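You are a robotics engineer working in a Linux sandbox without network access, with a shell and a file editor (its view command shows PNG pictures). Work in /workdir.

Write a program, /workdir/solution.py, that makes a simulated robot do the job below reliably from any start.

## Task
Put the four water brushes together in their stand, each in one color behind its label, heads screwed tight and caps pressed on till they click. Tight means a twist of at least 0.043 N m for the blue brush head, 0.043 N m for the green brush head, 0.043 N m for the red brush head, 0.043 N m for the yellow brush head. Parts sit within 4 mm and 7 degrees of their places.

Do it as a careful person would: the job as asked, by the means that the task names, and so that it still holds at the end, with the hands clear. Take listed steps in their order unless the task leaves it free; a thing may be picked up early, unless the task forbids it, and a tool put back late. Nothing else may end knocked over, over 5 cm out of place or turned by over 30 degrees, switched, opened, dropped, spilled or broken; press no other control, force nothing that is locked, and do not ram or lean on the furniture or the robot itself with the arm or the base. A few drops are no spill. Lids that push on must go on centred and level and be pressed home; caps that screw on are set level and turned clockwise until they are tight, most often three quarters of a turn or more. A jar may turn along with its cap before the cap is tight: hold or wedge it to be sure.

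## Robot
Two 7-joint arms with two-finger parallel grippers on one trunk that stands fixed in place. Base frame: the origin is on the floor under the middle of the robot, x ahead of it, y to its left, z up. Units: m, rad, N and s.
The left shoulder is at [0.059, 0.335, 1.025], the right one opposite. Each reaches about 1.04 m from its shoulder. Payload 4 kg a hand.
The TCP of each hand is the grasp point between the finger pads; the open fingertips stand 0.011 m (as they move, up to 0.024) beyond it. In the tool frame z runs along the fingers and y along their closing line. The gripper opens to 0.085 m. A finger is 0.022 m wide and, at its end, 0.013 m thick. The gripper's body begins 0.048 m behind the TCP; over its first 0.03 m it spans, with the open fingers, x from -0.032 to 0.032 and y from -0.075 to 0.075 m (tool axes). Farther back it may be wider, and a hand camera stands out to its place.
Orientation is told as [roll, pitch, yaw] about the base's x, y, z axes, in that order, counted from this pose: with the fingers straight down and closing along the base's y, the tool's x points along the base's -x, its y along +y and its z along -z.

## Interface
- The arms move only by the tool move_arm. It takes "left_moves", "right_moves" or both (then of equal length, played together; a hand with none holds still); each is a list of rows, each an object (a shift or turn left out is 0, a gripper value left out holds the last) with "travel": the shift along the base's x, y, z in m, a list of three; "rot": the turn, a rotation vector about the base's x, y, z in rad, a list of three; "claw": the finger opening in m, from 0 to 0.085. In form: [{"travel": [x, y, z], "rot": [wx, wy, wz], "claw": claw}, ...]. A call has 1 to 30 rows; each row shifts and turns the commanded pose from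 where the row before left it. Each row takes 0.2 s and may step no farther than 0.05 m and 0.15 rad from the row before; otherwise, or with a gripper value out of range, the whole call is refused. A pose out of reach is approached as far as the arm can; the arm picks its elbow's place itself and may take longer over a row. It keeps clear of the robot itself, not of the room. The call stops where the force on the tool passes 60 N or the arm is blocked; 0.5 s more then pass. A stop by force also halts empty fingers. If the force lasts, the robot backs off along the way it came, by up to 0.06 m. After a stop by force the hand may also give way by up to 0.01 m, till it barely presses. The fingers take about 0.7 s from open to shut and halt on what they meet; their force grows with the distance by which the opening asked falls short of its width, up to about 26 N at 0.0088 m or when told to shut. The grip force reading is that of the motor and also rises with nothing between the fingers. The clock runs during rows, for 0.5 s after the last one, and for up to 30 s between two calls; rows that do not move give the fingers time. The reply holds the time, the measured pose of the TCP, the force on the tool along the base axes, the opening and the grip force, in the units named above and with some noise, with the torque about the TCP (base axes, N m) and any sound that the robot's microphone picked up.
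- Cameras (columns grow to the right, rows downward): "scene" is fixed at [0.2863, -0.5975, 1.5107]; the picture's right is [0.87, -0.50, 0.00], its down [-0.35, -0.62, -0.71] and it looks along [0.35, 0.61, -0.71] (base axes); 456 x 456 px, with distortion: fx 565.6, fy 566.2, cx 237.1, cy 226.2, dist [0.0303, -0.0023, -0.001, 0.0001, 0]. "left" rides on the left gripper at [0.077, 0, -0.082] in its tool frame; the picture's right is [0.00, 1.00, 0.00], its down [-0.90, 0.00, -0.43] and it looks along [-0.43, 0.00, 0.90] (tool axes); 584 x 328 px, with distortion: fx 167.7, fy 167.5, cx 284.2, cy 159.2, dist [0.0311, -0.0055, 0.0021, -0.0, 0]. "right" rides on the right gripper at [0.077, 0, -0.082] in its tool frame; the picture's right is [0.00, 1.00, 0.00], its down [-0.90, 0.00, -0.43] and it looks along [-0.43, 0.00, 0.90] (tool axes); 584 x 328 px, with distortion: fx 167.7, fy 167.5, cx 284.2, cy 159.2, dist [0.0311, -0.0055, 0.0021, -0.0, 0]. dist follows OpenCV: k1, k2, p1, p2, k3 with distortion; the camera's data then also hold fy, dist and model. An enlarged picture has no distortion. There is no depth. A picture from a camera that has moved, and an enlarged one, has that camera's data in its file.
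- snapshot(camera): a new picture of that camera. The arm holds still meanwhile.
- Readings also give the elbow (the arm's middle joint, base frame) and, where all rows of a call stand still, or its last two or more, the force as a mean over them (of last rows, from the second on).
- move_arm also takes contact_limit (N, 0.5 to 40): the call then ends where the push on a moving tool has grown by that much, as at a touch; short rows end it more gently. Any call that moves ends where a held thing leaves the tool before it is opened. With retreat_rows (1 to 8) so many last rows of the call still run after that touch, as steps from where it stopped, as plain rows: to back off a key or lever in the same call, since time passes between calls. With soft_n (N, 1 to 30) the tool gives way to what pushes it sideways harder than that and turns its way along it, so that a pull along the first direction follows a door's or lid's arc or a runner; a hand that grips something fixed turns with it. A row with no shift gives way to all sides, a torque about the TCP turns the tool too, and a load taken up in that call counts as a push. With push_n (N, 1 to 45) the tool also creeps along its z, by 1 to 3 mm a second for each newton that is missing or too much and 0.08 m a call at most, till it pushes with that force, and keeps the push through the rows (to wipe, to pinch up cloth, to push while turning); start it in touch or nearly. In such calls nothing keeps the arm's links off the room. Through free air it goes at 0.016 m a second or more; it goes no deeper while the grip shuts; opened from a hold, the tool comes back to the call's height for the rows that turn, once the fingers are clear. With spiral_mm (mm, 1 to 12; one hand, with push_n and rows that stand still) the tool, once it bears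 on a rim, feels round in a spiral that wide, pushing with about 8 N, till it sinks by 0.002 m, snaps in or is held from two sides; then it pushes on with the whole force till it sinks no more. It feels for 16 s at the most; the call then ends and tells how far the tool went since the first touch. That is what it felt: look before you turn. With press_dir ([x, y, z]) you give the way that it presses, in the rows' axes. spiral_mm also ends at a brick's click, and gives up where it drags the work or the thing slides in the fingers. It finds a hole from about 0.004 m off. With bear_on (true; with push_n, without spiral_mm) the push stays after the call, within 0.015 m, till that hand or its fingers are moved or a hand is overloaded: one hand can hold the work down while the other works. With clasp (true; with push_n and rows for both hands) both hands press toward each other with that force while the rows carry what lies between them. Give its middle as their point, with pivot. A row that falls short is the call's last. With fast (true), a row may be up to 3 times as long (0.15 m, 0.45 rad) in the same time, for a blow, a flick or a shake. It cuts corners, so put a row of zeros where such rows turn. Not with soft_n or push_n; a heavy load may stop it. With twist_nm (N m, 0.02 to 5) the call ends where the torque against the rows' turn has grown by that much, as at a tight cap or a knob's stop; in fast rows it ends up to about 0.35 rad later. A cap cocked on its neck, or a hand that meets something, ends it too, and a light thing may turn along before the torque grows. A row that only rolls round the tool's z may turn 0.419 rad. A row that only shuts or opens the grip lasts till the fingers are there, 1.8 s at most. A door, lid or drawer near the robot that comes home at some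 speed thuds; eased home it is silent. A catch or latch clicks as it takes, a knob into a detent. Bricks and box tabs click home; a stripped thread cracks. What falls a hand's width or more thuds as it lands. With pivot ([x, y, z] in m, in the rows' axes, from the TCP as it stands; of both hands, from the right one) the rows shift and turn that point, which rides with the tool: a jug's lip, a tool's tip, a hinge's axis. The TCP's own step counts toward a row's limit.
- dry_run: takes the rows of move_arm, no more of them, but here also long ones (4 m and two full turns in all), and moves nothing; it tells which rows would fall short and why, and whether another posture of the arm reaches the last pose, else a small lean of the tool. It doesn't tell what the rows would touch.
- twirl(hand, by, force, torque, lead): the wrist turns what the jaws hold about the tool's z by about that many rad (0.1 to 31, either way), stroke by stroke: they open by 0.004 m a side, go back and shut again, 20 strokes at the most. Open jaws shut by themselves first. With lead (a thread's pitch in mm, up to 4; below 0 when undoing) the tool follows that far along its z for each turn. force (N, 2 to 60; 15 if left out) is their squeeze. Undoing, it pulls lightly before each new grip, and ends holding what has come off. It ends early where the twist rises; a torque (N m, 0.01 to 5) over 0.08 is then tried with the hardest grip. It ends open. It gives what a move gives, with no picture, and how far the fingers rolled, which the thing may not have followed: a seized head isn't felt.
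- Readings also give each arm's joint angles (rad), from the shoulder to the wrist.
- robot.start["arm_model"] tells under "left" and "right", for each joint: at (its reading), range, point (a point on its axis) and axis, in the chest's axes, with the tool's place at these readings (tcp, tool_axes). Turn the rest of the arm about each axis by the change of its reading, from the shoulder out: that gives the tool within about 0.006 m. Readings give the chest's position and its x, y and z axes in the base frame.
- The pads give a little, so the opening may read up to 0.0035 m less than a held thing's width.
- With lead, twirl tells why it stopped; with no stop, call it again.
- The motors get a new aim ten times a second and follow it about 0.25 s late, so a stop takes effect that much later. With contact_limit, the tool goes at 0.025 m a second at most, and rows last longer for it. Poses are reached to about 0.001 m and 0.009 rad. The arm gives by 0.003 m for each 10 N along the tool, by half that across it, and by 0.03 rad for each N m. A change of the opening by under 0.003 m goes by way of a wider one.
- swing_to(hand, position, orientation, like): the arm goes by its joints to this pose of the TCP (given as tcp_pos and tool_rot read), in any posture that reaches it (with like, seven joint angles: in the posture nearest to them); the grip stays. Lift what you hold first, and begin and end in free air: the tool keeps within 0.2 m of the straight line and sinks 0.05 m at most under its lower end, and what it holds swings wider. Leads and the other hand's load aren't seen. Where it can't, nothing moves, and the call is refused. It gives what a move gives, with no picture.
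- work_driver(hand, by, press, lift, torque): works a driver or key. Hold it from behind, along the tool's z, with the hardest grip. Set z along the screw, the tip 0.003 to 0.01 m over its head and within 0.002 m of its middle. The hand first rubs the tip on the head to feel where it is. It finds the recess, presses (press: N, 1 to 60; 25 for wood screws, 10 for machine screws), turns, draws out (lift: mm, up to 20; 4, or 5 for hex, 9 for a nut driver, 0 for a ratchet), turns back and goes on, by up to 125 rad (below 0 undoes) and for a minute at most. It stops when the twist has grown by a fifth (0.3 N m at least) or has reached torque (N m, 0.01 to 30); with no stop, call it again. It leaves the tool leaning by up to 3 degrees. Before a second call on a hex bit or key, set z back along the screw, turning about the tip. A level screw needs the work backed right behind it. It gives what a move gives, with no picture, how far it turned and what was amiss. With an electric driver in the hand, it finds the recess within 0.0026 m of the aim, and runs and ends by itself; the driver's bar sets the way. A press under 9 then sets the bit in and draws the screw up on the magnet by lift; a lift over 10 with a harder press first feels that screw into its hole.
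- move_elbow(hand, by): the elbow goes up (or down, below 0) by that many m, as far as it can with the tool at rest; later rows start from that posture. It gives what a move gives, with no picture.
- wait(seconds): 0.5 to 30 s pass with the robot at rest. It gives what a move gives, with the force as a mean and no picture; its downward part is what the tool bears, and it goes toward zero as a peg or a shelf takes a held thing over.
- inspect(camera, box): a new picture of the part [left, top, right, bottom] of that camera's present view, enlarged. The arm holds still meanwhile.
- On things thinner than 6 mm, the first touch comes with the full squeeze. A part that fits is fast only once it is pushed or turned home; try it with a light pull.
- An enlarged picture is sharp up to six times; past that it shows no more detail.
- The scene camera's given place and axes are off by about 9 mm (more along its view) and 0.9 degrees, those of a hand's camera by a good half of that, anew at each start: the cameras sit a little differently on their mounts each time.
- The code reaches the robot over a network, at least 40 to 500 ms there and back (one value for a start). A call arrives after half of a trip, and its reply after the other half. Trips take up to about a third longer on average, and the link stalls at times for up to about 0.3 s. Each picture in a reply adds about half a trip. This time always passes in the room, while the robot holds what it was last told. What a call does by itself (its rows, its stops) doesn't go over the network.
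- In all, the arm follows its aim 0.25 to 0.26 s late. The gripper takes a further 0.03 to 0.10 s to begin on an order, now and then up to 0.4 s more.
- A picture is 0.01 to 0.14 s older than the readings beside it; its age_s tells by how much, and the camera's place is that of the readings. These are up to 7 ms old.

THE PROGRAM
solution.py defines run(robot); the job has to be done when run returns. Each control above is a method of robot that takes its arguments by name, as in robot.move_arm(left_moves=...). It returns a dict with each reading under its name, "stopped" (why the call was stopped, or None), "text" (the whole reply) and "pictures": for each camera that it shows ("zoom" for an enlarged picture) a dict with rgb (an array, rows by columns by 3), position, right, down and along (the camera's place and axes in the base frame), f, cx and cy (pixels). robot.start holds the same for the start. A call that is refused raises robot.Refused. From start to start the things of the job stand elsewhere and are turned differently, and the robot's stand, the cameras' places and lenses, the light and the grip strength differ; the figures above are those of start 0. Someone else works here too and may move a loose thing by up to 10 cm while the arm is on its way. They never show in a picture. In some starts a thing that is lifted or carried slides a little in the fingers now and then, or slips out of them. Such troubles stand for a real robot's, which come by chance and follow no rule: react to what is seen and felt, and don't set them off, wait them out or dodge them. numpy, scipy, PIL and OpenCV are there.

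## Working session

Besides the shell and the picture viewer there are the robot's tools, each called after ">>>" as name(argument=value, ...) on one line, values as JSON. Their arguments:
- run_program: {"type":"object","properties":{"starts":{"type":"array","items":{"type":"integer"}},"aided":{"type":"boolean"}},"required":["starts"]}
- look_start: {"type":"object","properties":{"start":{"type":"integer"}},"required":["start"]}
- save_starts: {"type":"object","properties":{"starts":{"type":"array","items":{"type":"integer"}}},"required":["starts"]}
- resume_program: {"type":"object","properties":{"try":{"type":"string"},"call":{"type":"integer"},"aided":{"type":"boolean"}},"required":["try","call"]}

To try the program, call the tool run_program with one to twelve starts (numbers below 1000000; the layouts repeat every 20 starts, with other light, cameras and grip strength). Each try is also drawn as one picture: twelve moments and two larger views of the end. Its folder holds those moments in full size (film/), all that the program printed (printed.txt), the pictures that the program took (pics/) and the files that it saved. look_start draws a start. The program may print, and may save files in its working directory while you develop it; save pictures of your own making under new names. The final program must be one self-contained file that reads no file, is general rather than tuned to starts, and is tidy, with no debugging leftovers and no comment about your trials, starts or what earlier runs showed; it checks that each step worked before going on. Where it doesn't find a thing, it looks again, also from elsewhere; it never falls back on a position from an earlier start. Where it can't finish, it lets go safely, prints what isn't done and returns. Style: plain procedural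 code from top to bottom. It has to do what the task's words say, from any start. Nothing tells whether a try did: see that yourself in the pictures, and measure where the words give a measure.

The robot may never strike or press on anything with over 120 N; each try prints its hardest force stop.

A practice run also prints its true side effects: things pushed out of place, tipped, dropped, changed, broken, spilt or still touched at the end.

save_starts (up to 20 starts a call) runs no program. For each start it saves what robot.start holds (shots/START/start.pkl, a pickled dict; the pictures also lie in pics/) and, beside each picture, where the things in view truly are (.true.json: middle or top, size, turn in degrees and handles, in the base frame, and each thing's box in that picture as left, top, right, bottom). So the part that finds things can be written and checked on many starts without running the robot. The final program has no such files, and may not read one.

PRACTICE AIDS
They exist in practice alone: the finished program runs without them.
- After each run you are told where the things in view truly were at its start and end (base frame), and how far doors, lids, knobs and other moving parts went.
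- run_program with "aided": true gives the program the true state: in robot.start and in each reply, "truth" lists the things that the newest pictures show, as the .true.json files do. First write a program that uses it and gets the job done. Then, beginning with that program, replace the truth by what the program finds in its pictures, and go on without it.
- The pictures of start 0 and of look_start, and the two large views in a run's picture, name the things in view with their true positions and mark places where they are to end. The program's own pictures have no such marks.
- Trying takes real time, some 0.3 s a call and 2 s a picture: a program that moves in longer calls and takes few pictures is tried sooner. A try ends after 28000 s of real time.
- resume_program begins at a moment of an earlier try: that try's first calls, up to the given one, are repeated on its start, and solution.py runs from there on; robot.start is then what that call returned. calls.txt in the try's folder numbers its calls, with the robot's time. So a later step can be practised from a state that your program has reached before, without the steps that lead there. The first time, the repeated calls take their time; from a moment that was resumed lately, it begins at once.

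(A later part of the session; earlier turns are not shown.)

>>> run_program(starts=[4,7,5], aided=true)

```text
start 4: the program crashed; ended at 55 s after 50 calls; force stops 0; side effects: none; picture: runs/012_start4/film.png
truly, at the start (base frame, m): water brush stand middle [0.567, 0.012, 0.781], turned -86.0 degrees; blue brush barrel middle [0.605, 0.251, 0.782], turned 0.0 degrees; green brush barrel middle [0.497, 0.251, 0.782], turned 0.0 degrees; red brush barrel middle [0.659, 0.361, 0.782], turned 0.0 degrees; yellow brush barrel middle [0.551, 0.361, 0.782], turned 0.0 degrees; blue brush head middle [0.528, -0.27, 0.792], turned -90.0 degrees; blue brush cap middle [0.63, -0.384, 0.789], turned -57.0 degrees; green brush head middle [0.528, -0.39, 0.793], turned -90.0 degrees; green brush cap middle [0.629, -0.258, 0.789], turned -44.0 degrees; red brush head middle [0.528, -0.21, 0.795], turned -90.0 degrees; red brush cap middle [0.618, -0.33, 0.789], turned -90.0 degrees; yellow brush head middle [0.515, -0.334, 0.794], turned 29.0 degrees; yellow brush cap middle [0.618, -0.21, 0.789], turned -90.0 degrees; brush head board middle [0.578, -0.3, 0.771], turned -90.0 degrees; brush barrel board middle [0.578, 0.3, 0.768], turned -90.0 degrees; water brush leaflet middle [0.822, 0.0, 0.895], turned -90.0 degrees
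truly, at the end (base frame, m): water brush stand middle [0.567, 0.012, 0.781], turned -86.0 degrees; blue brush barrel middle [0.605, 0.251, 0.782], turned 0.0 degrees; green brush barrel middle [0.497, 0.251, 0.782], turned 0.0 degrees; red brush barrel middle [0.659, 0.361, 0.782], turned 0.0 degrees; yellow brush barrel middle [0.551, 0.361, 0.782], turned 0.0 degrees; blue brush head middle [0.528, -0.27, 0.792], turned -90.0 degrees; blue brush cap middle [0.63, -0.384, 0.789], turned -57.0 degrees; green brush head middle [0.528, -0.39, 0.793], turned -90.0 degrees; green brush cap middle [0.629, -0.258, 0.789], turned -44.0 degrees; red brush head middle [0.528, -0.21, 0.795], turned -90.0 degrees; red brush cap middle [0.618, -0.33, 0.789], turned -90.0 degrees; yellow brush head middle [0.515, -0.334, 0.794], turned 29.0 degrees; yellow brush cap middle [0.618, -0.21, 0.789], turned -90.0 degrees; water brush leaflet middle [0.822, 0.0, 0.895], turned -90.0 degrees; brush barrel board middle [0.578, 0.3, 0.768], turned -90.0 degrees; brush head board middle [0.578, -0.3, 0.771], turned -90.0 degrees
[  25.2] agree 0.91
[  25.2] agree 0.86
[  25.2] agree 0.91
[  25.2] agree 0.91
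[  25.2] agree 0.91
[  25.2] left mount [-1.1129  1.6349 -6.7733  1.3543  0.5813  1.7808  2.096 ] skew [ 0.2927 -0.8956 -0.222 ] stand [0.5676 0.0127 0.803 ] -86.29771129347931
Traceback (most recent call last):
  File "solution.py", line 747, in run
    try: _run(robot)
         ~~~~^^^^^^^
  File "solution.py", line 703, in run
    calibrate(hand); stand_agreement=old
    ~~~~~~~~~^^^^^^
  File "solution.py", line 674, in calibrate
    SCENE["stand"], MOUNT[hand] = fit(jobs, arrange, 11, 9 * MM)
                                  ~~~^^^^^^^^^^^^^^^^^^^^^^^^^^^
  File "solution.py", line 541, in fit
    blends, normals = outline(draw(view, pieces, now[k]), now[k])
                      ~~~~~~~^^^^^^^^^^^^^^^^^^^^^^^^^^^^^^^^^^^^
  File "solution.py", line 491, in outline
    share = 1 - (np.cumsum(lengths)[k] - along) / lengths[k]
                 ~~~~~~~~~~~~~~~~~~^^^
IndexError: index 30 is out of bounds for axis 0 with size 30

start 7: the program ran to its end; ended at 49 s after 60 calls; force stops 0; side effects: none; picture: runs/012_start7/film.png
truly, at the start (base frame, m): water brush stand middle [0.466, -0.039, 0.781], turned -94.0 degrees; blue brush barrel middle [0.487, 0.198, 0.782], turned 1.0 degrees; green brush barrel middle [0.379, 0.196, 0.782], turned 1.0 degrees; red brush barrel middle [0.539, 0.309, 0.782], turned 1.0 degrees; yellow brush barrel middle [0.431, 0.307, 0.782], turned 1.0 degrees; blue brush head middle [0.429, -0.332, 0.792], turned -93.0 degrees; blue brush cap middle [0.514, -0.456, 0.789], turned -93.0 degrees; green brush head middle [0.424, -0.452, 0.793], turned -93.0 degrees; green brush cap middle [0.519, -0.336, 0.789], turned -93.0 degrees; red brush head middle [0.437, -0.262, 0.795], turned 91.0 degrees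; red brush cap middle [0.516, -0.396, 0.789], turned -93.0 degrees; yellow brush head middle [0.427, -0.392, 0.794], turned -93.0 degrees; yellow brush cap middle [0.522, -0.276, 0.789], turned -93.0 degrees; brush head board middle [0.478, -0.365, 0.771], turned -93.0 degrees; brush barrel board middle [0.459, 0.246, 0.768], turned -89.0 degrees; water brush leaflet middle [0.722, -0.05, 0.895], turned -90.0 degrees
truly, at the end (base frame, m): water brush stand middle [0.466, -0.039, 0.781], turned -94.0 degrees; blue brush barrel middle [0.487, 0.198, 0.782], turned 1.0 degrees; green brush barrel middle [0.379, 0.196, 0.782], turned 1.0 degrees; red brush barrel middle [0.539, 0.309, 0.782], turned 1.0 degrees; yellow brush barrel middle [0.431, 0.307, 0.782], turned 1.0 degrees; blue brush head middle [0.429, -0.332, 0.792], turned -93.0 degrees; blue brush cap middle [0.514, -0.456, 0.789], turned -93.0 degrees; green brush head middle [0.424, -0.452, 0.793], turned -93.0 degrees; green brush cap middle [0.519, -0.336, 0.789], turned -93.0 degrees; red brush head middle [0.437, -0.262, 0.795], turned 91.0 degrees; red brush cap middle [0.516, -0.396, 0.789], turned -93.0 degrees; yellow brush head middle [0.427, -0.392, 0.794], turned -93.0 degrees; yellow brush cap middle [0.522, -0.276, 0.789], turned -93.0 degrees; brush head board middle [0.478, -0.365, 0.771], turned -93.0 degrees; brush barrel board middle [0.459, 0.246, 0.768], turned -89.0 degrees; water brush leaflet middle [0.722, -0.05, 0.895], turned -90.0 degrees
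truly, parts that move: watercolour set lid turns from 0 (shut) to 184 (open) degrees: -0 at the start, -0 to -0 on the way, -0 at the end
[  24.2] agree 0.87
[  24.2] agree 0.81
[  24.2] agree 0.88
[  24.2] agree 0.87
[  24.2] agree 0.9
[  24.2] left mount [-3.7681  1.7453 -1.0937  8.2961  0.6278 11.5324  5.9994] skew [-0.8734 -0.6454 -0.201 ] stand [ 0.4671 -0.0387  0.8025] -93.92399689900576
[  44.5] SETBACK the stand is not to be seen
[  44.5] right mount [0. 0. 0. 0. 0. 0. 0.] skew [0. 0. 0.] stand [ 0.4658 -0.0389  0.8026] -94.17321762067834

start 5: the program ran to its end; ended at 68 s after 53 calls; force stops 0; side effects: none; picture: runs/012_start5/film.png
truly, at the start (base frame, m): water brush stand middle [0.691, -0.005, 0.781], turned -79.0 degrees; blue brush barrel middle [0.699, 0.242, 0.782], turned -1.0 degrees; green brush barrel middle [0.591, 0.243, 0.782], turned -1.0 degrees; red brush barrel middle [0.754, 0.351, 0.782], turned -1.0 degrees; yellow brush barrel middle [0.646, 0.352, 0.782], turned -1.0 degrees; blue brush head middle [0.628, -0.27, 0.792], turned -90.0 degrees; blue brush cap middle [0.732, -0.384, 0.789], turned -47.0 degrees; green brush head middle [0.62, -0.382, 0.793], turned 77.0 degrees; green brush cap middle [0.718, -0.27, 0.789], turned -90.0 degrees; red brush head middle [0.64, -0.201, 0.795], turned -123.0 degrees; red brush cap middle [0.718, -0.33, 0.789], turned -90.0 degrees; yellow brush head middle [0.628, -0.33, 0.794], turned -90.0 degrees; yellow brush cap middle [0.718, -0.21, 0.789], turned -90.0 degrees; brush head board middle [0.678, -0.3, 0.771], turned -90.0 degrees; brush barrel board middle [0.672, 0.291, 0.768], turned -91.0 degrees
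truly, at the end (base frame, m): water brush stand middle [0.691, -0.005, 0.781], turned -79.0 degrees; blue brush barrel middle [0.699, 0.242, 0.782], turned -1.0 degrees; green brush barrel middle [0.591, 0.243, 0.782], turned -1.0 degrees; red brush barrel middle [0.754, 0.351, 0.782], turned -1.0 degrees; yellow brush barrel middle [0.646, 0.352, 0.782], turned -1.0 degrees; blue brush head middle [0.628, -0.27, 0.792], turned -90.0 degrees; blue brush cap middle [0.732, -0.384, 0.789], turned -47.0 degrees; green brush head middle [0.62, -0.382, 0.793], turned 77.0 degrees; green brush cap middle [0.718, -0.27, 0.789], turned -90.0 degrees; red brush head middle [0.64, -0.201, 0.795], turned -123.0 degrees; red brush cap middle [0.718, -0.33, 0.789], turned -90.0 degrees; yellow brush head middle [0.628, -0.33, 0.794], turned -90.0 degrees; yellow brush cap middle [0.718, -0.21, 0.789], turned -90.0 degrees; brush head board middle [0.678, -0.3, 0.771], turned -90.0 degrees; brush barrel board middle [0.672, 0.291, 0.768], turned -91.0 degrees; water brush leaflet middle [0.922, 0.0, 0.895], turned -90.0 degrees
[  27.2] agree 0.88
[  27.2] agree 0.85
[  27.2] agree 0.91
[  27.2] agree 0.9
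[  27.2] agree 0.91
[  27.2] left mount [ 1.6202  0.1048  1.9416 -1.572  -7.8089  3.5293  3.326 ] skew [-0.7208  0.9371 -0.2097] stand [ 0.6922 -0.0062  0.8026] -78.63052093579384
[  62.7] agree 0.92
[  62.7] agree 0.9
[  62.7] agree 0.93
[  62.7] agree 0.93
[  62.7] agree 0.91
[  62.7] right mount [-2.7324  4.6113  6.1866  8.4142  6.2692  2.0934  1.5455] skew [-0.7547 -0.4747  0.0967] stand [ 0.6921 -0.005   0.8026] -78.52464951340333
```

```bash
cd /workdir; ls runs | tail -3; cat runs/012*/log.txt | cut -c1-330
```

```text
012_start4
012_start5
012_start7
[   2.6] 2 move_arm ['park', 'travel'] right 8 {'fast': True} p [ 0.4203 -0.3609  1.0199] yaw -120 tilt 0 F [-0.1, 0.1, 0.3] M [0.01, 0.04, -0.01] w 0.0853 j [0.0, 0.2, 0.1, 1.8, -0.0, 1.2, 1.2]  
[   4.0] 4 move_arm ['find_stand', 'travel'] left 3 {'fast': True} p [0.5002 0.0527 1.0784] yaw 10 tilt 15 F [0.8, 0.1, 0.0] M [0.01, -0.01, -0.02] w 0.0853 j [0.4, 0.4, -0.4, 1.3, 0.4, 1.3, 2.1]  
[   4.0] 5 inspect ['find_stand', 'picture'] left {'camera': 'left', 'box': [103, 0, 403, 168]} 
[   4.0]    VIEW v001_find_stand_left
[   6.2] 7 move_arm ['calibration_views', 'travel'] left 4 {'fast': True} p [0.5234 0.0006 0.9295] yaw 20 tilt 35 F [0.6, -0.4, 0.0] M [0.04, 0.02, 0.02] w 0.0853 j [1.0, 0.6, 0.1, 1.6, 0.7, 0.8, 1.4]  
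[   7.4] 8 wait ['calibrate', 'calibration_views'] left 0 {'seconds': 0.5} p [0.5224 0.0002 0.9293] yaw 20 tilt 35 F [-0.8, -0.5, 0.2] M [-0.03, 0.0, -0.01] w 0.0853 j [1.0, 0.6, 0.1, 1.6, 0.7, 0.8, 1.4]  
[   7.4] 9 inspect ['calibration_views', 'picture'] left {'camera': 'left', 'box': [162, 32, 379, 153]} 
[   7.4]    VIEW v002_calibration_views_left
[  10.6] 11 move_arm ['calibration_views', 'travel'] left 9 {'fast': True} p [0.5238 0.1131 0.9091] yaw -260 tilt -22 F [0.5, 1.2, 0.8] M [-0.03, -0.01, -0.03] w 0.0853 j [0.2, 0.5, -0.1, 1.7, -0.4, 0.8, 1.5]  
[  11.8] 12 wait ['calibrate', 'calibration_views'] left 0 {'seconds': 0.5} p [0.524  0.1131 0.909 ] yaw -260 tilt -22 F [0.8, -0.1, 0.5] M [0.0, 0.0, -0.02] w 0.0853 j [0.2, 0.5, -0.1, 1.7, -0.4, 0.8, 1.5]  
[  11.8] 13 inspect ['calibration_views', 'picture'] left {'camera': 'left', 'box': [108, 0, 460, 197]} 
[  11.8]    VIEW v003_calibration_views_left
[  14.8] 15 move_arm ['calibration_views', 'travel'] left 6 {'fast': True} p [0.4381 0.0319 0.867 ] yaw -190 tilt -35 F [0.1, -0.1, 0.5] M [-0.02, 0.03, -0.01] w 0.0853 j [1.2, 0.5, 0.4, 2.2, -1.7, -0.2, 1.0]  
[  16.0] 16 wait ['calibrate', 'calibration_views'] left 0 {'seconds': 0.5} p [0.4379 0.0317 0.8672] yaw -190 tilt -35 F [-0.9, -0.5, 0.9] M [0.01, -0.02, 0.02] w 0.0853 j [1.2, 0.5, 0.4, 2.2, -1.7, -0.2, 1.0]  
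[  16.0] 17 inspect ['calibration_views', 'picture'] left {'camera': 'left', 'box': [175, 47, 391, 169]} 
[  16.0]    VIEW v004_calibration_views_left
[  19.7] 19 move_arm ['calibration_views', 'travel'] left 4 {'fast': True} p [0.4951 0.0102 0.9661] yaw -180 tilt 0 F [0.2, 0.7, 1.2] M [-0.02, 0.0, 0.0] w 0.0853 j [0.4, 0.6, -0.4, 1.3, -2.9, -1.3, 2.3]  
[  20.9] 20 wait ['calibrate', 'calibration_views'] left 0 {'seconds': 0.5} p [0.4954 0.0102 0.9657] yaw -180 tilt 0 F [-0.2, 0.2, -0.6] M [-0.03, 0.0, 0.0] w 0.0853 j [0.4, 0.6, -0.4, 1.3, -2.9, -1.3, 2.3]  
[  20.9] 21 inspect ['calibration_views', 'picture'] left {'camera': 'left', 'box': [195, 50, 374, 150]} 
[  20.9]    VIEW v005_calibration_views_left
[  24.0] 23 move_arm ['calibration_views', 'travel'] left 8 {'fast': True} p [0.5442 0.0482 0.9158] yaw -95 tilt 45 F [0.4, 0.0, -0.4] M [-0.01, -0.04, 0.03] w 0.0853 j [-0.5, 1.1, -1.3, 1.6, -2.8, -0.8, 1.1]  
[  25.2] 24 wait ['calibrate', 'calibration_views'] left 0 {'seconds': 0.5} p [0.5438 0.048  0.9157] yaw -95 tilt 45 F [0.2, 0.1, -0.1] M [-0.02, -0.02, -0.01] w 0.0853 j [-0.5, 1.1, -1.2, 1.6, -2.8, -0.8, 1.1]  
[  25.2] 25 inspect ['calibration_views', 'picture'] left {'camera': 'left', 'box': [123, 0, 408, 160]} 
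[  25.2]    VIEW v006_calibration_views_left
[  25.2] >> agree 0.91
[  25.2] >> agree 0.86
[  25.2] >> agree 0.91
[  25.2] >> agree 0.91
[  25.2] >> agree 0.91
[  25.2] >> left mount [-1.1129  1.6349 -6.7733  1.3543  0.5813  1.7808  2.096 ] skew [ 0.2927 -0.8956 -0.222 ] stand [0.5676 0.0127 0.803 ] -86.29771129347931
[  29.7] 27 move_arm ['look', 'travel'] left 6 {'fast': True} p [0.4559 0.2455 0.9524] yaw -60 tilt 0 F [-0.1, 0.1, 0.0] M [0.0, 0.0, 0.0] w 0.0853 j [-0.5, 0.5, -1.0, 1.8, -2.7, -1.1, 0.4]  
[  29.7] 28 inspect ['run', 'picture'] left {'camera': 'left', 'box': [164, 0, 584, 236]} 
[  29.7]    VIEW v007_run_left
[  33.8] 30 move_arm ['park', 'travel'] left 11 {'fast': True} p [0.4196 0.3608 1.0229] yaw -240 tilt -0 F [0.3, -0.3, -0.6] M [0.01, -0.02, 0.02] w 0.0853 j [-0.9, 1.1, -2.1, 1.7, -2.1, -1.9, 3.1]  
[  36.7] 32 move_arm ['calibration_views', 'travel'] right 9 {'fast': True} p [0.5225 0.0206 0.9312] yaw -20 tilt 35 F [-0.4, -0.6, -0.3] M [-0.03, 0.02, 0.01] w 0.0853 j [0.8, 0.6, -0.2, 1.5, 0.9, 1.0, 1.3]  
[  37.9] 33 wait ['calibrate', 'calibration_views'] right 0 {'seconds': 0.5} p [0.523  0.0202 0.9317] yaw -20 tilt 35 F [0.8, 0.2, 0.0] M [-0.01, 0.02, 0.0] w 0.0853 j [0.8, 0.6, -0.2, 1.5, 0.9, 1.0, 1.3]  
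[  37.9] 34 inspect ['calibration_views', 'picture'] right {'camera': 'right', 'box': [198, 23, 414, 144]} 
[  37.9]    VIEW v008_calibration_views_right
[  41.1] 36 move_arm ['calibration_views', 'travel'] right 9 {'fast': True} p [ 0.5194 -0.0902  0.9081] yaw -100 tilt -22 F [-0.4, -0.4, -0.3] M [-0.01, -0.02, 0.03] w 0.0853 j [0.0, 0.6, -0.4, 1.7, -0.2, 0.7, 1.2]  
[  42.3] 37 wait ['calibrate', 'calibration_views'] right 0 {'seconds': 0.5} p [ 0.5195 -0.0902  0.9078] yaw -100 tilt -22 F [-0.4, -0.1, -0.1] M [-0.01, 0.0, -0.01] w 0.0853 j [0.0, 0.6, -0.4, 1.7, -0.2, 0.7, 1.2]  
[  42.3] 38 inspect ['calibration_views', 'picture'] right {'camera': 'right', 'box': [111, 0, 459, 196]} 
[  42.3]    VIEW v009_calibration_views_right
[  45.3] 40 move_arm ['calibration_views', 'travel'] right 6 {'fast': True} p [ 0.4361 -0.0084  0.8653] yaw -170 tilt -35 F [-1.0, 1.4, 0.7] M [-0.07, 0.03, -0.01] w 0.0853 j [1.6, 0.6, 0.9, 2.2, -0.9, 0.1, 0.2]  
[  46.5] 41 wait ['calibrate', 'calibration_views'] right 0 {'seconds': 0.5} p [ 0.4361 -0.0082  0.8647] yaw -170 tilt -35 F [0.0, -1.0, -0.6] M [0.01, -0.01, 0.0] w 0.0853 j [1.6, 0.6, 0.9, 2.2, -0.9, 0.1, 0.2]  
[  46.5] 42 inspect ['calibration_views', 'picture'] right {'camera': 'right', 'box': [173, 43, 397, 169]} 
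[  46.5]    VIEW v010_calibration_views_right
[  49.1] 44 move_arm ['calibration_views', 'travel'] right 4 {'fast': True} p [0.4897 0.0103 0.9695] yaw -180 tilt -0 F [-0.9, 0.7, -0.6] M [-0.02, -0.03, -0.02] w 0.0853 j [1.1, 0.7, 0.8, 1.3, -0.5, 1.4, -0.3]  
[  50.3] 45 wait ['calibrate', 'calibration_views'] right 0 {'seconds': 0.5} p [0.4902 0.01   0.9692] yaw -180 tilt -1 F [-0.5, -0.3, -0.6] M [0.01, -0.02, 0.0] w 0.0853 j [1.1, 0.7, 0.8, 1.3, -0.5, 1.4, -0.3]  
[  50.3] 46 inspect ['calibration_views', 'picture'] right {'camera': 'right', 'box': [196, 49, 373, 149]} 
[  50.3]    VIEW v011_calibration_views_right
[  53.1] 48 move_arm ['calibration_views', 'travel'] right 8 {'fast': True} p [ 0.5436 -0.0225  0.9191] yaw -265 tilt 45 F [-1.1, -0.7, 0.0] M [0.03, -0.04, 0.01] w 0.0853 j [0.6, 0.8, 0.7, 1.6, -1.3, 1.4, -0.9]  
[  54.3] 49 wait ['calibrate', 'calibration_views'] right 0 {'seconds': 0.5} p [ 0.5433 -0.0223  0.919 ] yaw -265 tilt 45 F [0.6, -0.5, -0.7] M [0.03, 0.01, 0.03] w 0.0853 j [0.6, 0.8, 0.7, 1.6, -1.3, 1.4, -0.9]  
[  54.3] 50 inspect ['calibration_views', 'picture'] right {'camera': 'right', 'box': [145, 0, 426, 158]} 
[  54.3]    VIEW v012_calibration_views_right
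[  54.3] cpu 3.654552734
[   2.7] 2 move_arm ['park', 'travel'] right 8 {'fast': True} p [ 0.4182 -0.36    1.0212] yaw -120 tilt 0 F [-0.7, -0.3, -1.2] M [0.0, 0.03, -0.04] w 0.0852 j [-0.6, 0.2, -0.6, 1.8, 0.1, 1.2, 1.0]  
[   4.5] 4 move_arm ['find_stand', 'travel'] left 3 {'fast': True} p [0.502  0.0492 1.0791] yaw 10 tilt 15 F [0.2, 1.0, -1.1] M [-0.01, -0.03, 0.04] w 0.0851 j [0.5, 0.4, -0.3, 1.3, 0.3, 1.3, 2.1]  
[   4.5] 5 inspect ['find_stand', 'picture'] left {'camera': 'left', 'box': [106, 0, 406, 168]} 
[   4.5]    VIEW v001_find_stand_left
[   7.2] 7 move_arm ['calibration_views', 'travel'] left 5 {'fast': True} p [ 0.6433 -0.0171  0.9307] yaw 20 tilt 35 F [-0.6, -0.4, -0.1] M [-0.03, 0.0, 0.03] w 0.0851 j [0.7, 0.8, -0.1, 1.2, 0.8, 1.0, 1.6]  
[   8.6] 8 wait ['calibrate', 'calibration_views'] left 0 {'seconds': 0.5} p [ 0.6432 -0.0167  0.9307] yaw 20 tilt 35 F [-0.2, 0.3, -1.3] M [0.0, 0.01, -0.02] w 0.0851 j [0.7, 0.8, -0.1, 1.2, 0.8, 1.0, 1.6]  
[   8.6] 9 inspect ['calibration_views', 'picture'] left {'camera': 'left', 'box': [162, 34, 381, 157]} 
[   8.6]    VIEW v002_calibration_views_left
[  12.1] 11 move_arm ['calibration_views', 'travel'] left 9 {'fast': True} p [0.6501 0.0899 0.9087] yaw -260 tilt -22 F [-0.5, -0.4, -0.4] M [0.05, 0.01, 0.0] w 0.0851 j [0.1, 0.8, -0.3, 1.2, -0.1, 1.0, 1.2]  
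[  13.4] 12 wait ['calibrate', 'calibration_views'] left 0 {'seconds': 0.5} p [0.6499 0.0898 0.9089] yaw -260 tilt -22 F [-0.4, 0.8, -0.9] M [-0.03, 0.0, 0.01] w 0.0851 j [0.1, 0.8, -0.3, 1.2, -0.1, 1.0, 1.2]  
[  13.4] 13 inspect ['calibration_views', 'picture'] left {'camera': 'left', 'box': [108, 0, 462, 199]} 
[  13.4]    VIEW v003_calibration_views_left
[  16.7] 15 move_arm ['calibration_views', 'travel'] left 6 {'fast': True} p [0.5589 0.0086 0.8607] yaw -190 tilt -35 F [0.2, -0.2, 0.5] M [-0.01, 0.01, 0.04] w 0.0851 j [1.2, 0.7, 0.7, 1.9, -0.8, 0.2, 0.2]  
[  18.0] 16 wait ['calibrate', 'calibration_views'] left 0 {'seconds': 0.5} p [0.5592 0.0089 0.8604] yaw -190 tilt -35 F [-0.2, -0.1, 0.0] M [-0.01, 0.01, -0.01] w 0.0851 j [1.2, 0.7, 0.7, 1.9, -0.8, 0.2, 0.2]  
[  18.0] 17 inspect ['calibration_views', 'picture'] left {'camera': 'left', 'box': [172, 44, 389, 166]} 
[  18.0]    VIEW v004_calibration_views_left
[  21.2] 19 move_arm ['calibration_views', 'travel'] left 4 {'fast': True} p [ 0.6153 -0.0123  0.9701] yaw -180 tilt -0 F [0.1, 0.2, 0.0] M [0.03, -0.01, 0.01] w 0.0851 j [0.7, 1.0, 0.6, 0.6, -0.5, 1.6, -0.4]  
[  22.6] 20 wait ['calibrate', 'calibration_views'] left 0 {'seconds': 0.5} p [ 0.6154 -0.0124  0.9698] yaw -180 tilt -0 F [0.6, 0.1, -0.2] M [0.0, -0.02, -0.03] w 0.0851 j [0.7, 1.0, 0.6, 0.6, -0.5, 1.6, -0.4]  
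[  22.6] 21 inspect ['calibration_views', 'picture'] left {'camera': 'left', 'box': [199, 48, 373, 146]} 
[  22.6]    VIEW v005_calibration_views_left
[  25.9] 23 move_arm ['calibration_views', 'travel'] left 8 {'fast': True} p [0.6669 0.0272 0.9187] yaw -95 tilt 45 F [-0.1, -0.5, 0.4] M [0.02, 0.01, -0.01] w 0.0851 j [0.3, 1.0, 0.4, 1.0, -1.1, 1.4, -1.2]  
[  27.2] 24 wait ['calibrate', 'calibration_views'] left 0 {'seconds': 0.5} p [0.667  0.0274 0.9186] yaw -95 tilt 45 F [0.7, 1.1, -0.4] M [-0.01, -0.02, 0.02] w 0.0851 j [0.3, 1.0, 0.4, 1.0, -1.1, 1.4, -1.2]  
[  27.2] 25 inspect ['calibration_views', 'picture'] left {'camera': 'left', 'box': [116, 0, 398, 158]} 
[  27.2]    VIEW v006_calibration_views_left
[  27.2] >> agree 0.88
[  27.2] >> agree 0.85
[  27.2] >> agree 0.91
[  27.2] >> agree 0.9
[  27.2] >> agree 0.91
[  27.2] >> left mount [ 1.6202  0.1048  1.9416 -1.572  -7.8089  3.5293  3.326 ] skew [-0.7208  0.9371 -0.2097] stand [ 0.6922 -0.0062  0.8026] -78.63052093579384
[  32.7] 27 move_arm ['look', 'travel'] left 5 {'fast': True} p [0.5638 0.2191 0.9544] yaw -75 tilt 0 F [0.4, 0.1, 0.1] M [-0.03, -0.05, 0.02] w 0.0851 j [0.7, 0.7, 0.9, 1.4, -0.5, 1.3, -1.6]  
[  32.7] 28 inspect ['run', 'picture'] left {'camera': 'left', 'box': [194, 0, 584, 219]} 
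[  32.7]    VIEW v007_run_left
[  36.9] 30 move_arm ['park', 'travel'] left 10 {'fast': True} p [0.4191 0.3603 1.018 ] yaw -240 tilt -0 F [-0.3, -0.3, 0.3] M [0.01, 0.03, 0.01] w 0.0851 j [-1.0, 0.4, -1.3, 1.8, 0.4, 1.3, 0.6]  
[  40.7] 32 move_arm ['calibration_views', 'travel'] right 9 {'fast': True} p [ 0.6489 -0.0078  0.93  ] yaw -20 tilt 35 F [0.1, 0.7, 0.4] M [0.0, 0.01, 0.01] w 0.0852 j [0.4, 0.9, -0.7, 1.3, 1.2, 1.2, 1.4]  
[  42.0] 33 wait ['calibrate', 'calibration_views'] right 0 {'seconds': 0.5} p [ 0.6489 -0.0077  0.93  ] yaw -20 tilt 35 F [-0.2, -0.4, 0.9] M [-0.01, 0.02, 0.03] w 0.0852 j [0.4, 0.9, -0.7, 1.3, 1.2, 1.2, 1.4]  
[  42.0] 34 inspect ['calibration_views', 'picture'] right {'camera': 'right', 'box': [187, 3, 444, 148]} 
[  42.0]    VIEW v008_calibration_views_right
[  46.2] 36 move_arm ['calibration_views', 'travel'] right 9 {'fast': True} p [ 0.648  -0.1083  0.9069] yaw -100 tilt -22 F [-0.7, -0.2, -1.1] M [0.02, -0.04, -0.01] w 0.0852 j [-0.2, 1.0, -0.9, 1.2, 0.4, 1.0, 0.9]  
[  47.5] 37 wait ['calibrate', 'calibration_views'] right 0 {'seconds': 0.5} p [ 0.6481 -0.1085  0.9073] yaw -100 tilt -22 F [-0.1, 0.4, 0.2] M [0.0, -0.02, -0.02] w 0.0852 j [-0.2, 1.0, -0.9, 1.2, 0.4, 1.0, 0.9]  
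[  47.5] 38 inspect ['calibration_views', 'picture'] right {'camera': 'right', 'box': [109, 0, 459, 197]} 
[  47.5]    VIEW v009_calibration_views_right
[  51.6] 40 move_arm ['calibration_views', 'travel'] right 6 {'fast': True} p [ 0.5592 -0.0305  0.8642] yaw -170 tilt -35 F [0.2, 0.1, -0.2] M [0.02, -0.03, -0.03] w 0.0852 j [1.0, 0.6, 0.5, 1.9, -0.1, 0.1, -0.5]  
[  53.0] 41 wait ['calibrate', 'calibration_views'] right 0 {'seconds': 0.5} p [ 0.56   -0.0301  0.8639] yaw -170 tilt -35 F [0.1, 0.3, -0.8] M [-0.03, -0.01, 0.03] w 0.0852 j [1.0, 0.6, 0.5, 1.9, -0.1, 0.1, -0.5]  
[  53.0] 42 inspect ['calibration_views', 'picture'] right {'camera': 'right', 'box': [172, 41, 398, 168]} 
[  53.0]    VIEW v010_calibration_views_right
[  56.1] 44 move_arm ['calibration_views', 'travel'] right 4 {'fast': True} p [ 0.6151 -0.0118  0.9689] yaw -180 tilt -0 F [1.1, 0.8, -0.5] M [0.0, 0.06, -0.03] w 0.0852 j [0.6, 0.9, 0.2, 0.7, -0.1, 1.5, -0.5]  
[  57.4] 45 wait ['calibrate', 'calibration_views'] right 0 {'seconds': 0.5} p [ 0.6151 -0.012   0.9689] yaw -180 tilt -0 F [0.1, 0.6, -0.5] M [-0.01, 0.0, -0.02] w 0.0852 j [0.6, 0.9, 0.2, 0.7, -0.1, 1.5, -0.5]  
[  57.4] 46 inspect ['calibration_views', 'picture'] right {'camera': 'right', 'box': [198, 48, 373, 146]} 
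[  57.4]    VIEW v011_calibration_views_right
[  61.4] 48 move_arm ['calibration_views', 'travel'] right 8 {'fast': True} p [ 0.6689 -0.0437  0.9193] yaw -265 tilt 45 F [0.3, 0.1, 0.4] M [-0.03, -0.01, 0.01] w 0.0852 j [0.1, 1.0, 0.0, 1.0, -0.9, 1.3, -1.3]  
[  62.7] 49 wait ['calibrate', 'calibration_views'] right 0 {'seconds': 0.5} p [ 0.6689 -0.0439  0.9186] yaw -265 tilt 45 F [0.4, -0.2, 0.2] M [0.0, 0.0, 0.02] w 0.0852 j [0.1, 1.0, 0.0, 1.0, -0.9, 1.3, -1.3]  
[  62.7] 50 inspect ['calibration_views', 'picture'] right {'camera': 'right', 'box': [124, 0, 405, 158]} 
[  62.7]    VIEW v012_calibration_views_right
[  62.7] >> agree 0.92
[  62.7] >> agree 0.9
[  62.7] >> agree 0.93
[  62.7] >> agree 0.93
[  62.7] >> agree 0.91
[  62.7] >> right mount [-2.7324  4.6113  6.1866  8.4142  6.2692  2.0934  1.5455] skew [-0.7547 -0.4747  0.0967] stand [ 0.6921 -0.005   0.8026] -78.52464951340333
[  67.5] 52 move_arm ['look', 'travel'] right 5 {'fast': True} p [ 0.5611 -0.2303  0.9527] yaw 75 tilt 0 F [-0.7, 0.1, -0.7] M [-0.03, 0.01, 0.0] w 0.0852 j [0.5, 0.6, 0.5, 1.4, -0.3, 1.2, -1.8]  
[  67.5] 53 inspect ['run', 'picture'] right {'camera': 'right', 'box': [0, 0, 393, 221]} 
[  67.5]    VIEW v013_run_right
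[  67.5] cpu 5.438502022
[   0.0] 1 dry_run ['travel', 'passable'] right {} ['right hand would fall short: row 6, 7, 8, 9, 10, 11, 12, 13, 14, 15, 16 (row 6: joint 6, 7 at its end (1 is at the shoulder); short by 0.004 m and 0.279 rad; another posture of the arm reaches the last pose)']
[   2.7] 3 move_arm ['park', 'travel'] right 8 {'fast': True} p [ 0.4202 -0.3602  1.0199] yaw -120 tilt -0 F [-0.3, 0.0, 0.7] M [0.04, 0.02, 0.0] w 0.0852 j [2.2, -0.3, 2.1, 1.8, 0.2, 1.2, 0.9]  
[   4.3] 5 move_arm ['find_stand', 'travel'] left 4 {'fast': True} p [0.4991 0.0496 1.0802] yaw 10 tilt 15 F [-1.4, -0.4, -0.1] M [0.04, 0.0, 0.03] w 0.0851 j [0.5, 0.4, -0.3, 1.3, 0.3, 1.3, 2.1]  
[   4.3] 6 inspect ['find_stand', 'picture'] left {'camera': 'left', 'box': [106, 0, 404, 168]} 
[   4.3]    VIEW v001_find_stand_left
[   6.3] 8 move_arm ['calibration_views', 'travel'] left 5 {'fast': True} p [ 0.4214 -0.0395  0.9286] yaw 20 tilt 35 F [-0.8, 1.5, -0.3] M [-0.05, -0.02, 0.03] w 0.0851 j [1.3, 0.6, 0.3, 1.7, 0.6, 0.9, 1.3]  
[   7.4] 9 wait ['calibrate', 'calibration_views'] left 0 {'seconds': 0.5} p [ 0.4211 -0.0406  0.9282] yaw 20 tilt 35 F [-0.3, -0.2, -1.0] M [-0.02, -0.01, -0.03] w 0.0851 j [1.3, 0.6, 0.3, 1.7, 0.6, 0.9, 1.3]  
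[   7.4] 10 inspect ['calibration_views', 'picture'] left {'camera': 'left', 'box': [151, 26, 369, 148]} 
[   7.4]    VIEW v002_calibration_views_left
[  10.2] 12 move_arm ['calibration_views', 'travel'] left 9 {'fast': True} p [0.424  0.0636 0.9083] yaw -260 tilt -22 F [-0.1, -0.1, -0.5] M [0.0, -0.02, 0.01] w 0.0851 j [0.5, 0.4, 0.1, 2.0, -0.6, 0.7, 1.5]  
[  11.3] 13 wait ['calibrate', 'calibration_views'] left 0 {'seconds': 0.5} p [0.4238 0.0638 0.9081] yaw -260 tilt -22 F [0.1, -0.6, -0.3] M [0.01, 0.04, 0.03] w 0.0851 j [0.5, 0.4, 0.1, 2.0, -0.6, 0.7, 1.5]  
[  11.3] 14 inspect ['calibration_views', 'picture'] left {'camera': 'left', 'box': [109, 0, 462, 198]} 
[  11.3]    VIEW v003_calibration_views_left
[  14.9] 16 move_arm ['calibration_views', 'travel'] left 6 {'fast': True} p [ 0.335  -0.0154  0.865 ] yaw -190 tilt -35 F [0.2, -0.8, 0.3] M [0.03, 0.02, 0.02] w 0.0851 j [1.6, 0.5, 0.5, 2.2, -2.0, -0.3, 1.1]  
[  16.1] 17 wait ['calibrate', 'calibration_views'] left 0 {'seconds': 0.5} p [ 0.3354 -0.0154  0.8651] yaw -190 tilt -35 F [0.9, 1.3, 0.4] M [0.05, 0.01, 0.0] w 0.0851 j [1.6, 0.5, 0.5, 2.2, -2.0, -0.3, 1.1]  
[  16.1] 18 inspect ['calibration_views', 'picture'] left {'camera': 'left', 'box': [172, 43, 395, 168]} 
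[  16.1]    VIEW v004_calibration_views_left
[  18.6] 20 move_arm ['calibration_views', 'travel'] left 4 {'fast': True} p [ 0.3904 -0.0344  0.9683] yaw -180 tilt -0 F [0.3, -0.2, 0.4] M [0.0, 0.01, -0.02] w 0.0851 j [0.6, 0.5, -0.4, 1.5, -3.0, -1.2, 2.1]  
[  19.7] 21 wait ['calibrate', 'calibration_views'] left 0 {'seconds': 0.5} p [ 0.3905 -0.0342  0.9678] yaw -180 tilt -0 F [0.2, -0.2, -0.7] M [-0.01, 0.0, -0.02] w 0.0851 j [0.6, 0.5, -0.4, 1.5, -3.0, -1.2, 2.1]  
[  19.7] 22 inspect ['calibration_views', 'picture'] left {'camera': 'left', 'box': [194, 49, 371, 149]} 
[  19.7]    VIEW v005_calibration_views_left
[  23.1] 24 move_arm ['calibration_views', 'travel'] left 8 {'fast': True} p [0.4443 0.0003 0.9165] yaw -95 tilt 45 F [-0.6, -1.4, 0.0] M [0.03, -0.03, 0.02] w 0.0851 j [-0.4, 0.9, -1.2, 1.9, -2.9, -0.5, 1.0]  
[  24.2] 25 wait ['calibrate', 'calibration_views'] left 0 {'seconds': 0.5} p [0.4443 0.0004 0.9165] yaw -95 tilt 45 F [-0.6, -0.9, 0.0] M [0.02, 0.0, 0.0] w 0.0851 j [-0.4, 0.9, -1.2, 1.9, -2.9, -0.5, 1.0]  
[  24.2] 26 inspect ['calibration_views', 'picture'] left {'camera': 'left', 'box': [138, 0, 423, 160]} 
[  24.2]    VIEW v006_calibration_views_left
[  24.2] >> agree 0.87
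[  24.2] >> agree 0.81
[  24.2] >> agree 0.88
[  24.2] >> agree 0.87
[  24.2] >> agree 0.9
[  24.2] >> left mount [-3.7681  1.7453 -1.0937  8.2961  0.6278 11.5324  5.9994] skew [-0.8734 -0.6454 -0.201 ] stand [ 0.4671 -0.0387  0.8025] -93.92399689900576
[  29.1] 28 move_arm ['look', 'travel'] left 7 {'fast': True} p [0.2847 0.2298 0.9335] yaw -135 tilt -20 F [0.8, -0.8, 0.3] M [0.02, -0.04, 0.0] w 0.0851 j [-0.4, 0.2, -1.4, 2.3, -2.5, -1.0, 0.9]  
[  29.1] 29 inspect ['run', 'picture'] left {'camera': 'left', 'box': [140, 0, 559, 236]} 
[  29.1]    VIEW v007_run_left
[  32.6] 31 move_arm ['park', 'travel'] left 8 {'fast': True} p [0.4195 0.3603 1.0185] yaw -240 tilt 0 F [0.0, 0.2, -0.2] M [0.02, -0.02, -0.03] w 0.0851 j [-0.9, 1.1, -2.1, 1.8, -2.1, -1.9, 3.1]  
[  32.6] 32 dry_run ['travel', 'passable'] right {} ['right hand would fall short: row 7, 8, 9, 10, 11 (row 7: joint 1 at its end (1 is at the shoulder); short by 0.008 m and 0.035 rad; another posture of the arm reaches the last pose)']
[  32.6] 33 dry_run ['travel', 'passable'] right {} ['right hand would fall short: row 14, 15, 16, 17, 18, 19 (row 14: joint 1, 7 at its end (1 is at the shoulder); short by 0.01 m and 0.122 rad; another posture of the arm reaches the last pose)']
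[  34.8] 35 move_arm ['calibration_views', 'travel'] right 6 {'fast': True} p [ 0.4211 -0.1361  0.9089] yaw -100 tilt -22 F [-1.0, -0.3, -0.2] M [0.06, -0.02, -0.02] w 0.0852 j [2.5, -0.5, 2.1, 2.1, 0.3, 0.6, 0.8]  
[  35.9] 36 wait ['calibrate', 'calibration_views'] right 0 {'seconds': 0.5} p [ 0.4211 -0.1362  0.9089] yaw -100 tilt -22 F [-0.2, -0.1, -0.2] M [0.03, 0.02, -0.01] w 0.0852 j [2.5, -0.5, 2.1, 2.1, 0.3, 0.6, 0.8]  
[  35.9] 37 inspect ['calibration_views', 'picture'] right {'camera': 'right', 'box': [108, 0, 461, 198]} 
[  35.9]    VIEW v008_calibration_views_right
[  35.9] 38 dry_run ['travel', 'passable'] right {} ['right hand would fall short: row 6, 7, 8 (row 6: joint 1 at its end (1 is at the shoulder); short by 0.021 m and 0.157 rad; another posture of the arm reaches the last pose)']
[  35.9] 39 dry_run ['travel', 'passable'] right {} ['right hand would fall short: row 9, 10, 11, 12, 13, 14, 15, 16, 17, 18, 19, 20 (row 9: joint 1 at its end (1 is at the shoulder); short by 0.002 m and 0.052 rad; another posture of the arm reaches the last pose)']
[  39.6] 41 move_arm ['calibration_views', 'travel'] right 7 {'fast': True} p [ 0.3915 -0.0367  0.968 ] yaw -180 tilt 0 F [-0.7, -0.2, -0.1] M [-0.02, 0.02, 0.01] w 0.0852 j [3.1, -0.7, 1.8, 1.7, 0.7, 1.4, -1.4]  
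[  40.7] 42 wait ['calibrate', 'calibration_views'] right 0 {'seconds': 0.5} p [ 0.3911 -0.0365  0.9679] yaw -180 tilt 0 F [0.0, 0.1, -0.6] M [0.0, 0.0, 0.0] w 0.0852 j [3.1, -0.7, 1.8, 1.7, 0.7, 1.4, -1.4]  
[  40.7] 43 inspect ['calibration_views', 'picture'] right {'camera': 'right', 'box': [194, 49, 373, 149]} 
[  40.7]    VIEW v009_calibration_views_right
[  43.4] 45 move_arm ['calibration_views', 'travel'] right 8 {'fast': True} p [ 0.4437 -0.0719  0.9181] yaw -265 tilt 45 F [-0.3, -0.5, 0.1] M [-0.05, 0.0, 0.01] w 0.0852 j [2.4, -0.9, 1.9, 2.0, 0.2, 0.6, -1.9]  
[  44.5] 46 wait ['calibrate', 'calibration_views'] right 0 {'seconds': 0.5} p [ 0.4437 -0.0718  0.9177] yaw -265 tilt 45 F [-1.0, -0.7, -0.1] M [0.02, -0.01, 0.02] w 0.0852 j [2.4, -0.9, 1.9, 2.0, 0.2, 0.6, -1.9]  
[  44.5] 47 inspect ['calibration_views', 'picture'] right {'camera': 'right', 'box': [166, 0, 450, 160]} 
[  44.5]    VIEW v010_calibration_views_right
[  44.5] 48 dry_run ['travel', 'passable'] right {} ['right hand would fall short: row 7, 8, 9, 10, 11, 12, 13, 14, 15, 16, 17, 18, 19 (row 7: joint 1 at its end (1 is at the shoulder); short by 0.004 m and 0.105 rad; another posture of the arm reaches the last pose)']
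[  44.5] 49 dry_run ['travel', 'passable'] right {} ['right hand would fall short: row 6, 7, 8, 9, 10, 11 (row 6: joint 1, 7 at its end (1 is at the shoulder); short by 0.005 m and 0.07 rad; another posture of the arm reaches the last pose)']
[  44.5] 50 dry_run ['travel', 'passable'] right {} ['right hand would fall short: row 7, 8, 9, 10, 11, 12, 13, 14, 15, 16, 17, 18, 19 (row 7: joint 1 at its end (1 is at the shoulder); short by 0.012 m and 0.262 rad; another posture of the arm reaches the last pose)']
[  44.5] 51 dry_run ['travel', 'passable'] right {} ['right hand would fall short: row 6, 7, 8, 9, 10, 11 (row 6: joint 1, 7 at its end (1 is at the shoulder); short by 0.021 m and 0.192 rad; another posture of the arm reaches the last pose)']
[  44.5] 52 dry_run ['travel', 'passable'] right {} ['right hand would fall short: row 8, 9, 10, 11, 12, 13, 14, 15, 16, 17, 18, 19 (row 8: joint 1 at its end (1 is at the shoulder); short by 0.009 m and 0.244 rad; another posture of the arm reaches the last pose)']
[  44.5] 53 dry_run ['travel', 'passable'] right {} ['right hand would fall short: row 7, 8, 9, 10, 11 (row 7: joint 1, 7 at its end (1 is at the shoulder); short by 0.02 m and 0.227 rad; another posture of the arm reaches the last pose)']
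[  44.5] 54 dry_run ['travel', 'passable'] right {} ['right hand would fall short: row 6, 7, 8, 9, 10, 11, 12, 13, 14, 15, 16, 17, 18, 19 (row 6: joint 1 at its end (1 is at the shoulder); short by 0.005 m and 0.07 rad; no clear posture reaches the last pose from here; it does with the tool turned by [0.244, -0.052, 0.07] rad ab
[  44.5] 55 dry_run ['travel', 'passable'] right {} ['right hand would fall short: row 5, 6, 7, 8, 9, 10, 11 (row 5: joint 1, 7 at its end (1 is at the shoulder); short by 0.017 m and 0.105 rad; no clear posture reaches the last pose from here; it does with the tool turned by [0.244, -0.052, 0.07] rad about the base axes)']
[  44.5] 56 dry_run ['travel', 'passable'] right {} ['right hand would fall short: row 9, 10 (row 9: joint 1, 6 at its end (1 is at the shoulder); short by 0.014 m and 0.227 rad; another posture of the arm reaches the last pose)']
[  44.5] 57 dry_run ['travel', 'passable'] right {} ['right hand would fall short: row 9, 10, 11 (row 9: joint 1, 7 at its end (1 is at the shoulder); short by 0.026 m and 0.192 rad; another posture of the arm reaches the last pose)']
[  44.5] >> SETBACK the stand is not to be seen
[  44.5] >> right mount [0. 0. 0. 0. 0. 0. 0.] skew [0. 0. 0.] stand [ 0.4658 -0.0389  0.8026] -94.17321762067834
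[  48.9] 59 move_arm ['look', 'travel'] right 6 {'fast': True} p [ 0.3538 -0.272   0.9529] yaw 60 tilt 0 F [0.2, 0.3, 0.8] M [-0.01, 0.03, 0.0] w 0.0852 j [2.3, -0.2, 2.0, 2.1, 0.2, 1.0, -2.5]  
[  48.9] 60 inspect ['run', 'picture'] right {'camera': 'right', 'box': [0, 0, 422, 237]} 
[  48.9]    VIEW v011_run_right
[  48.9] cpu 4.740267934
```

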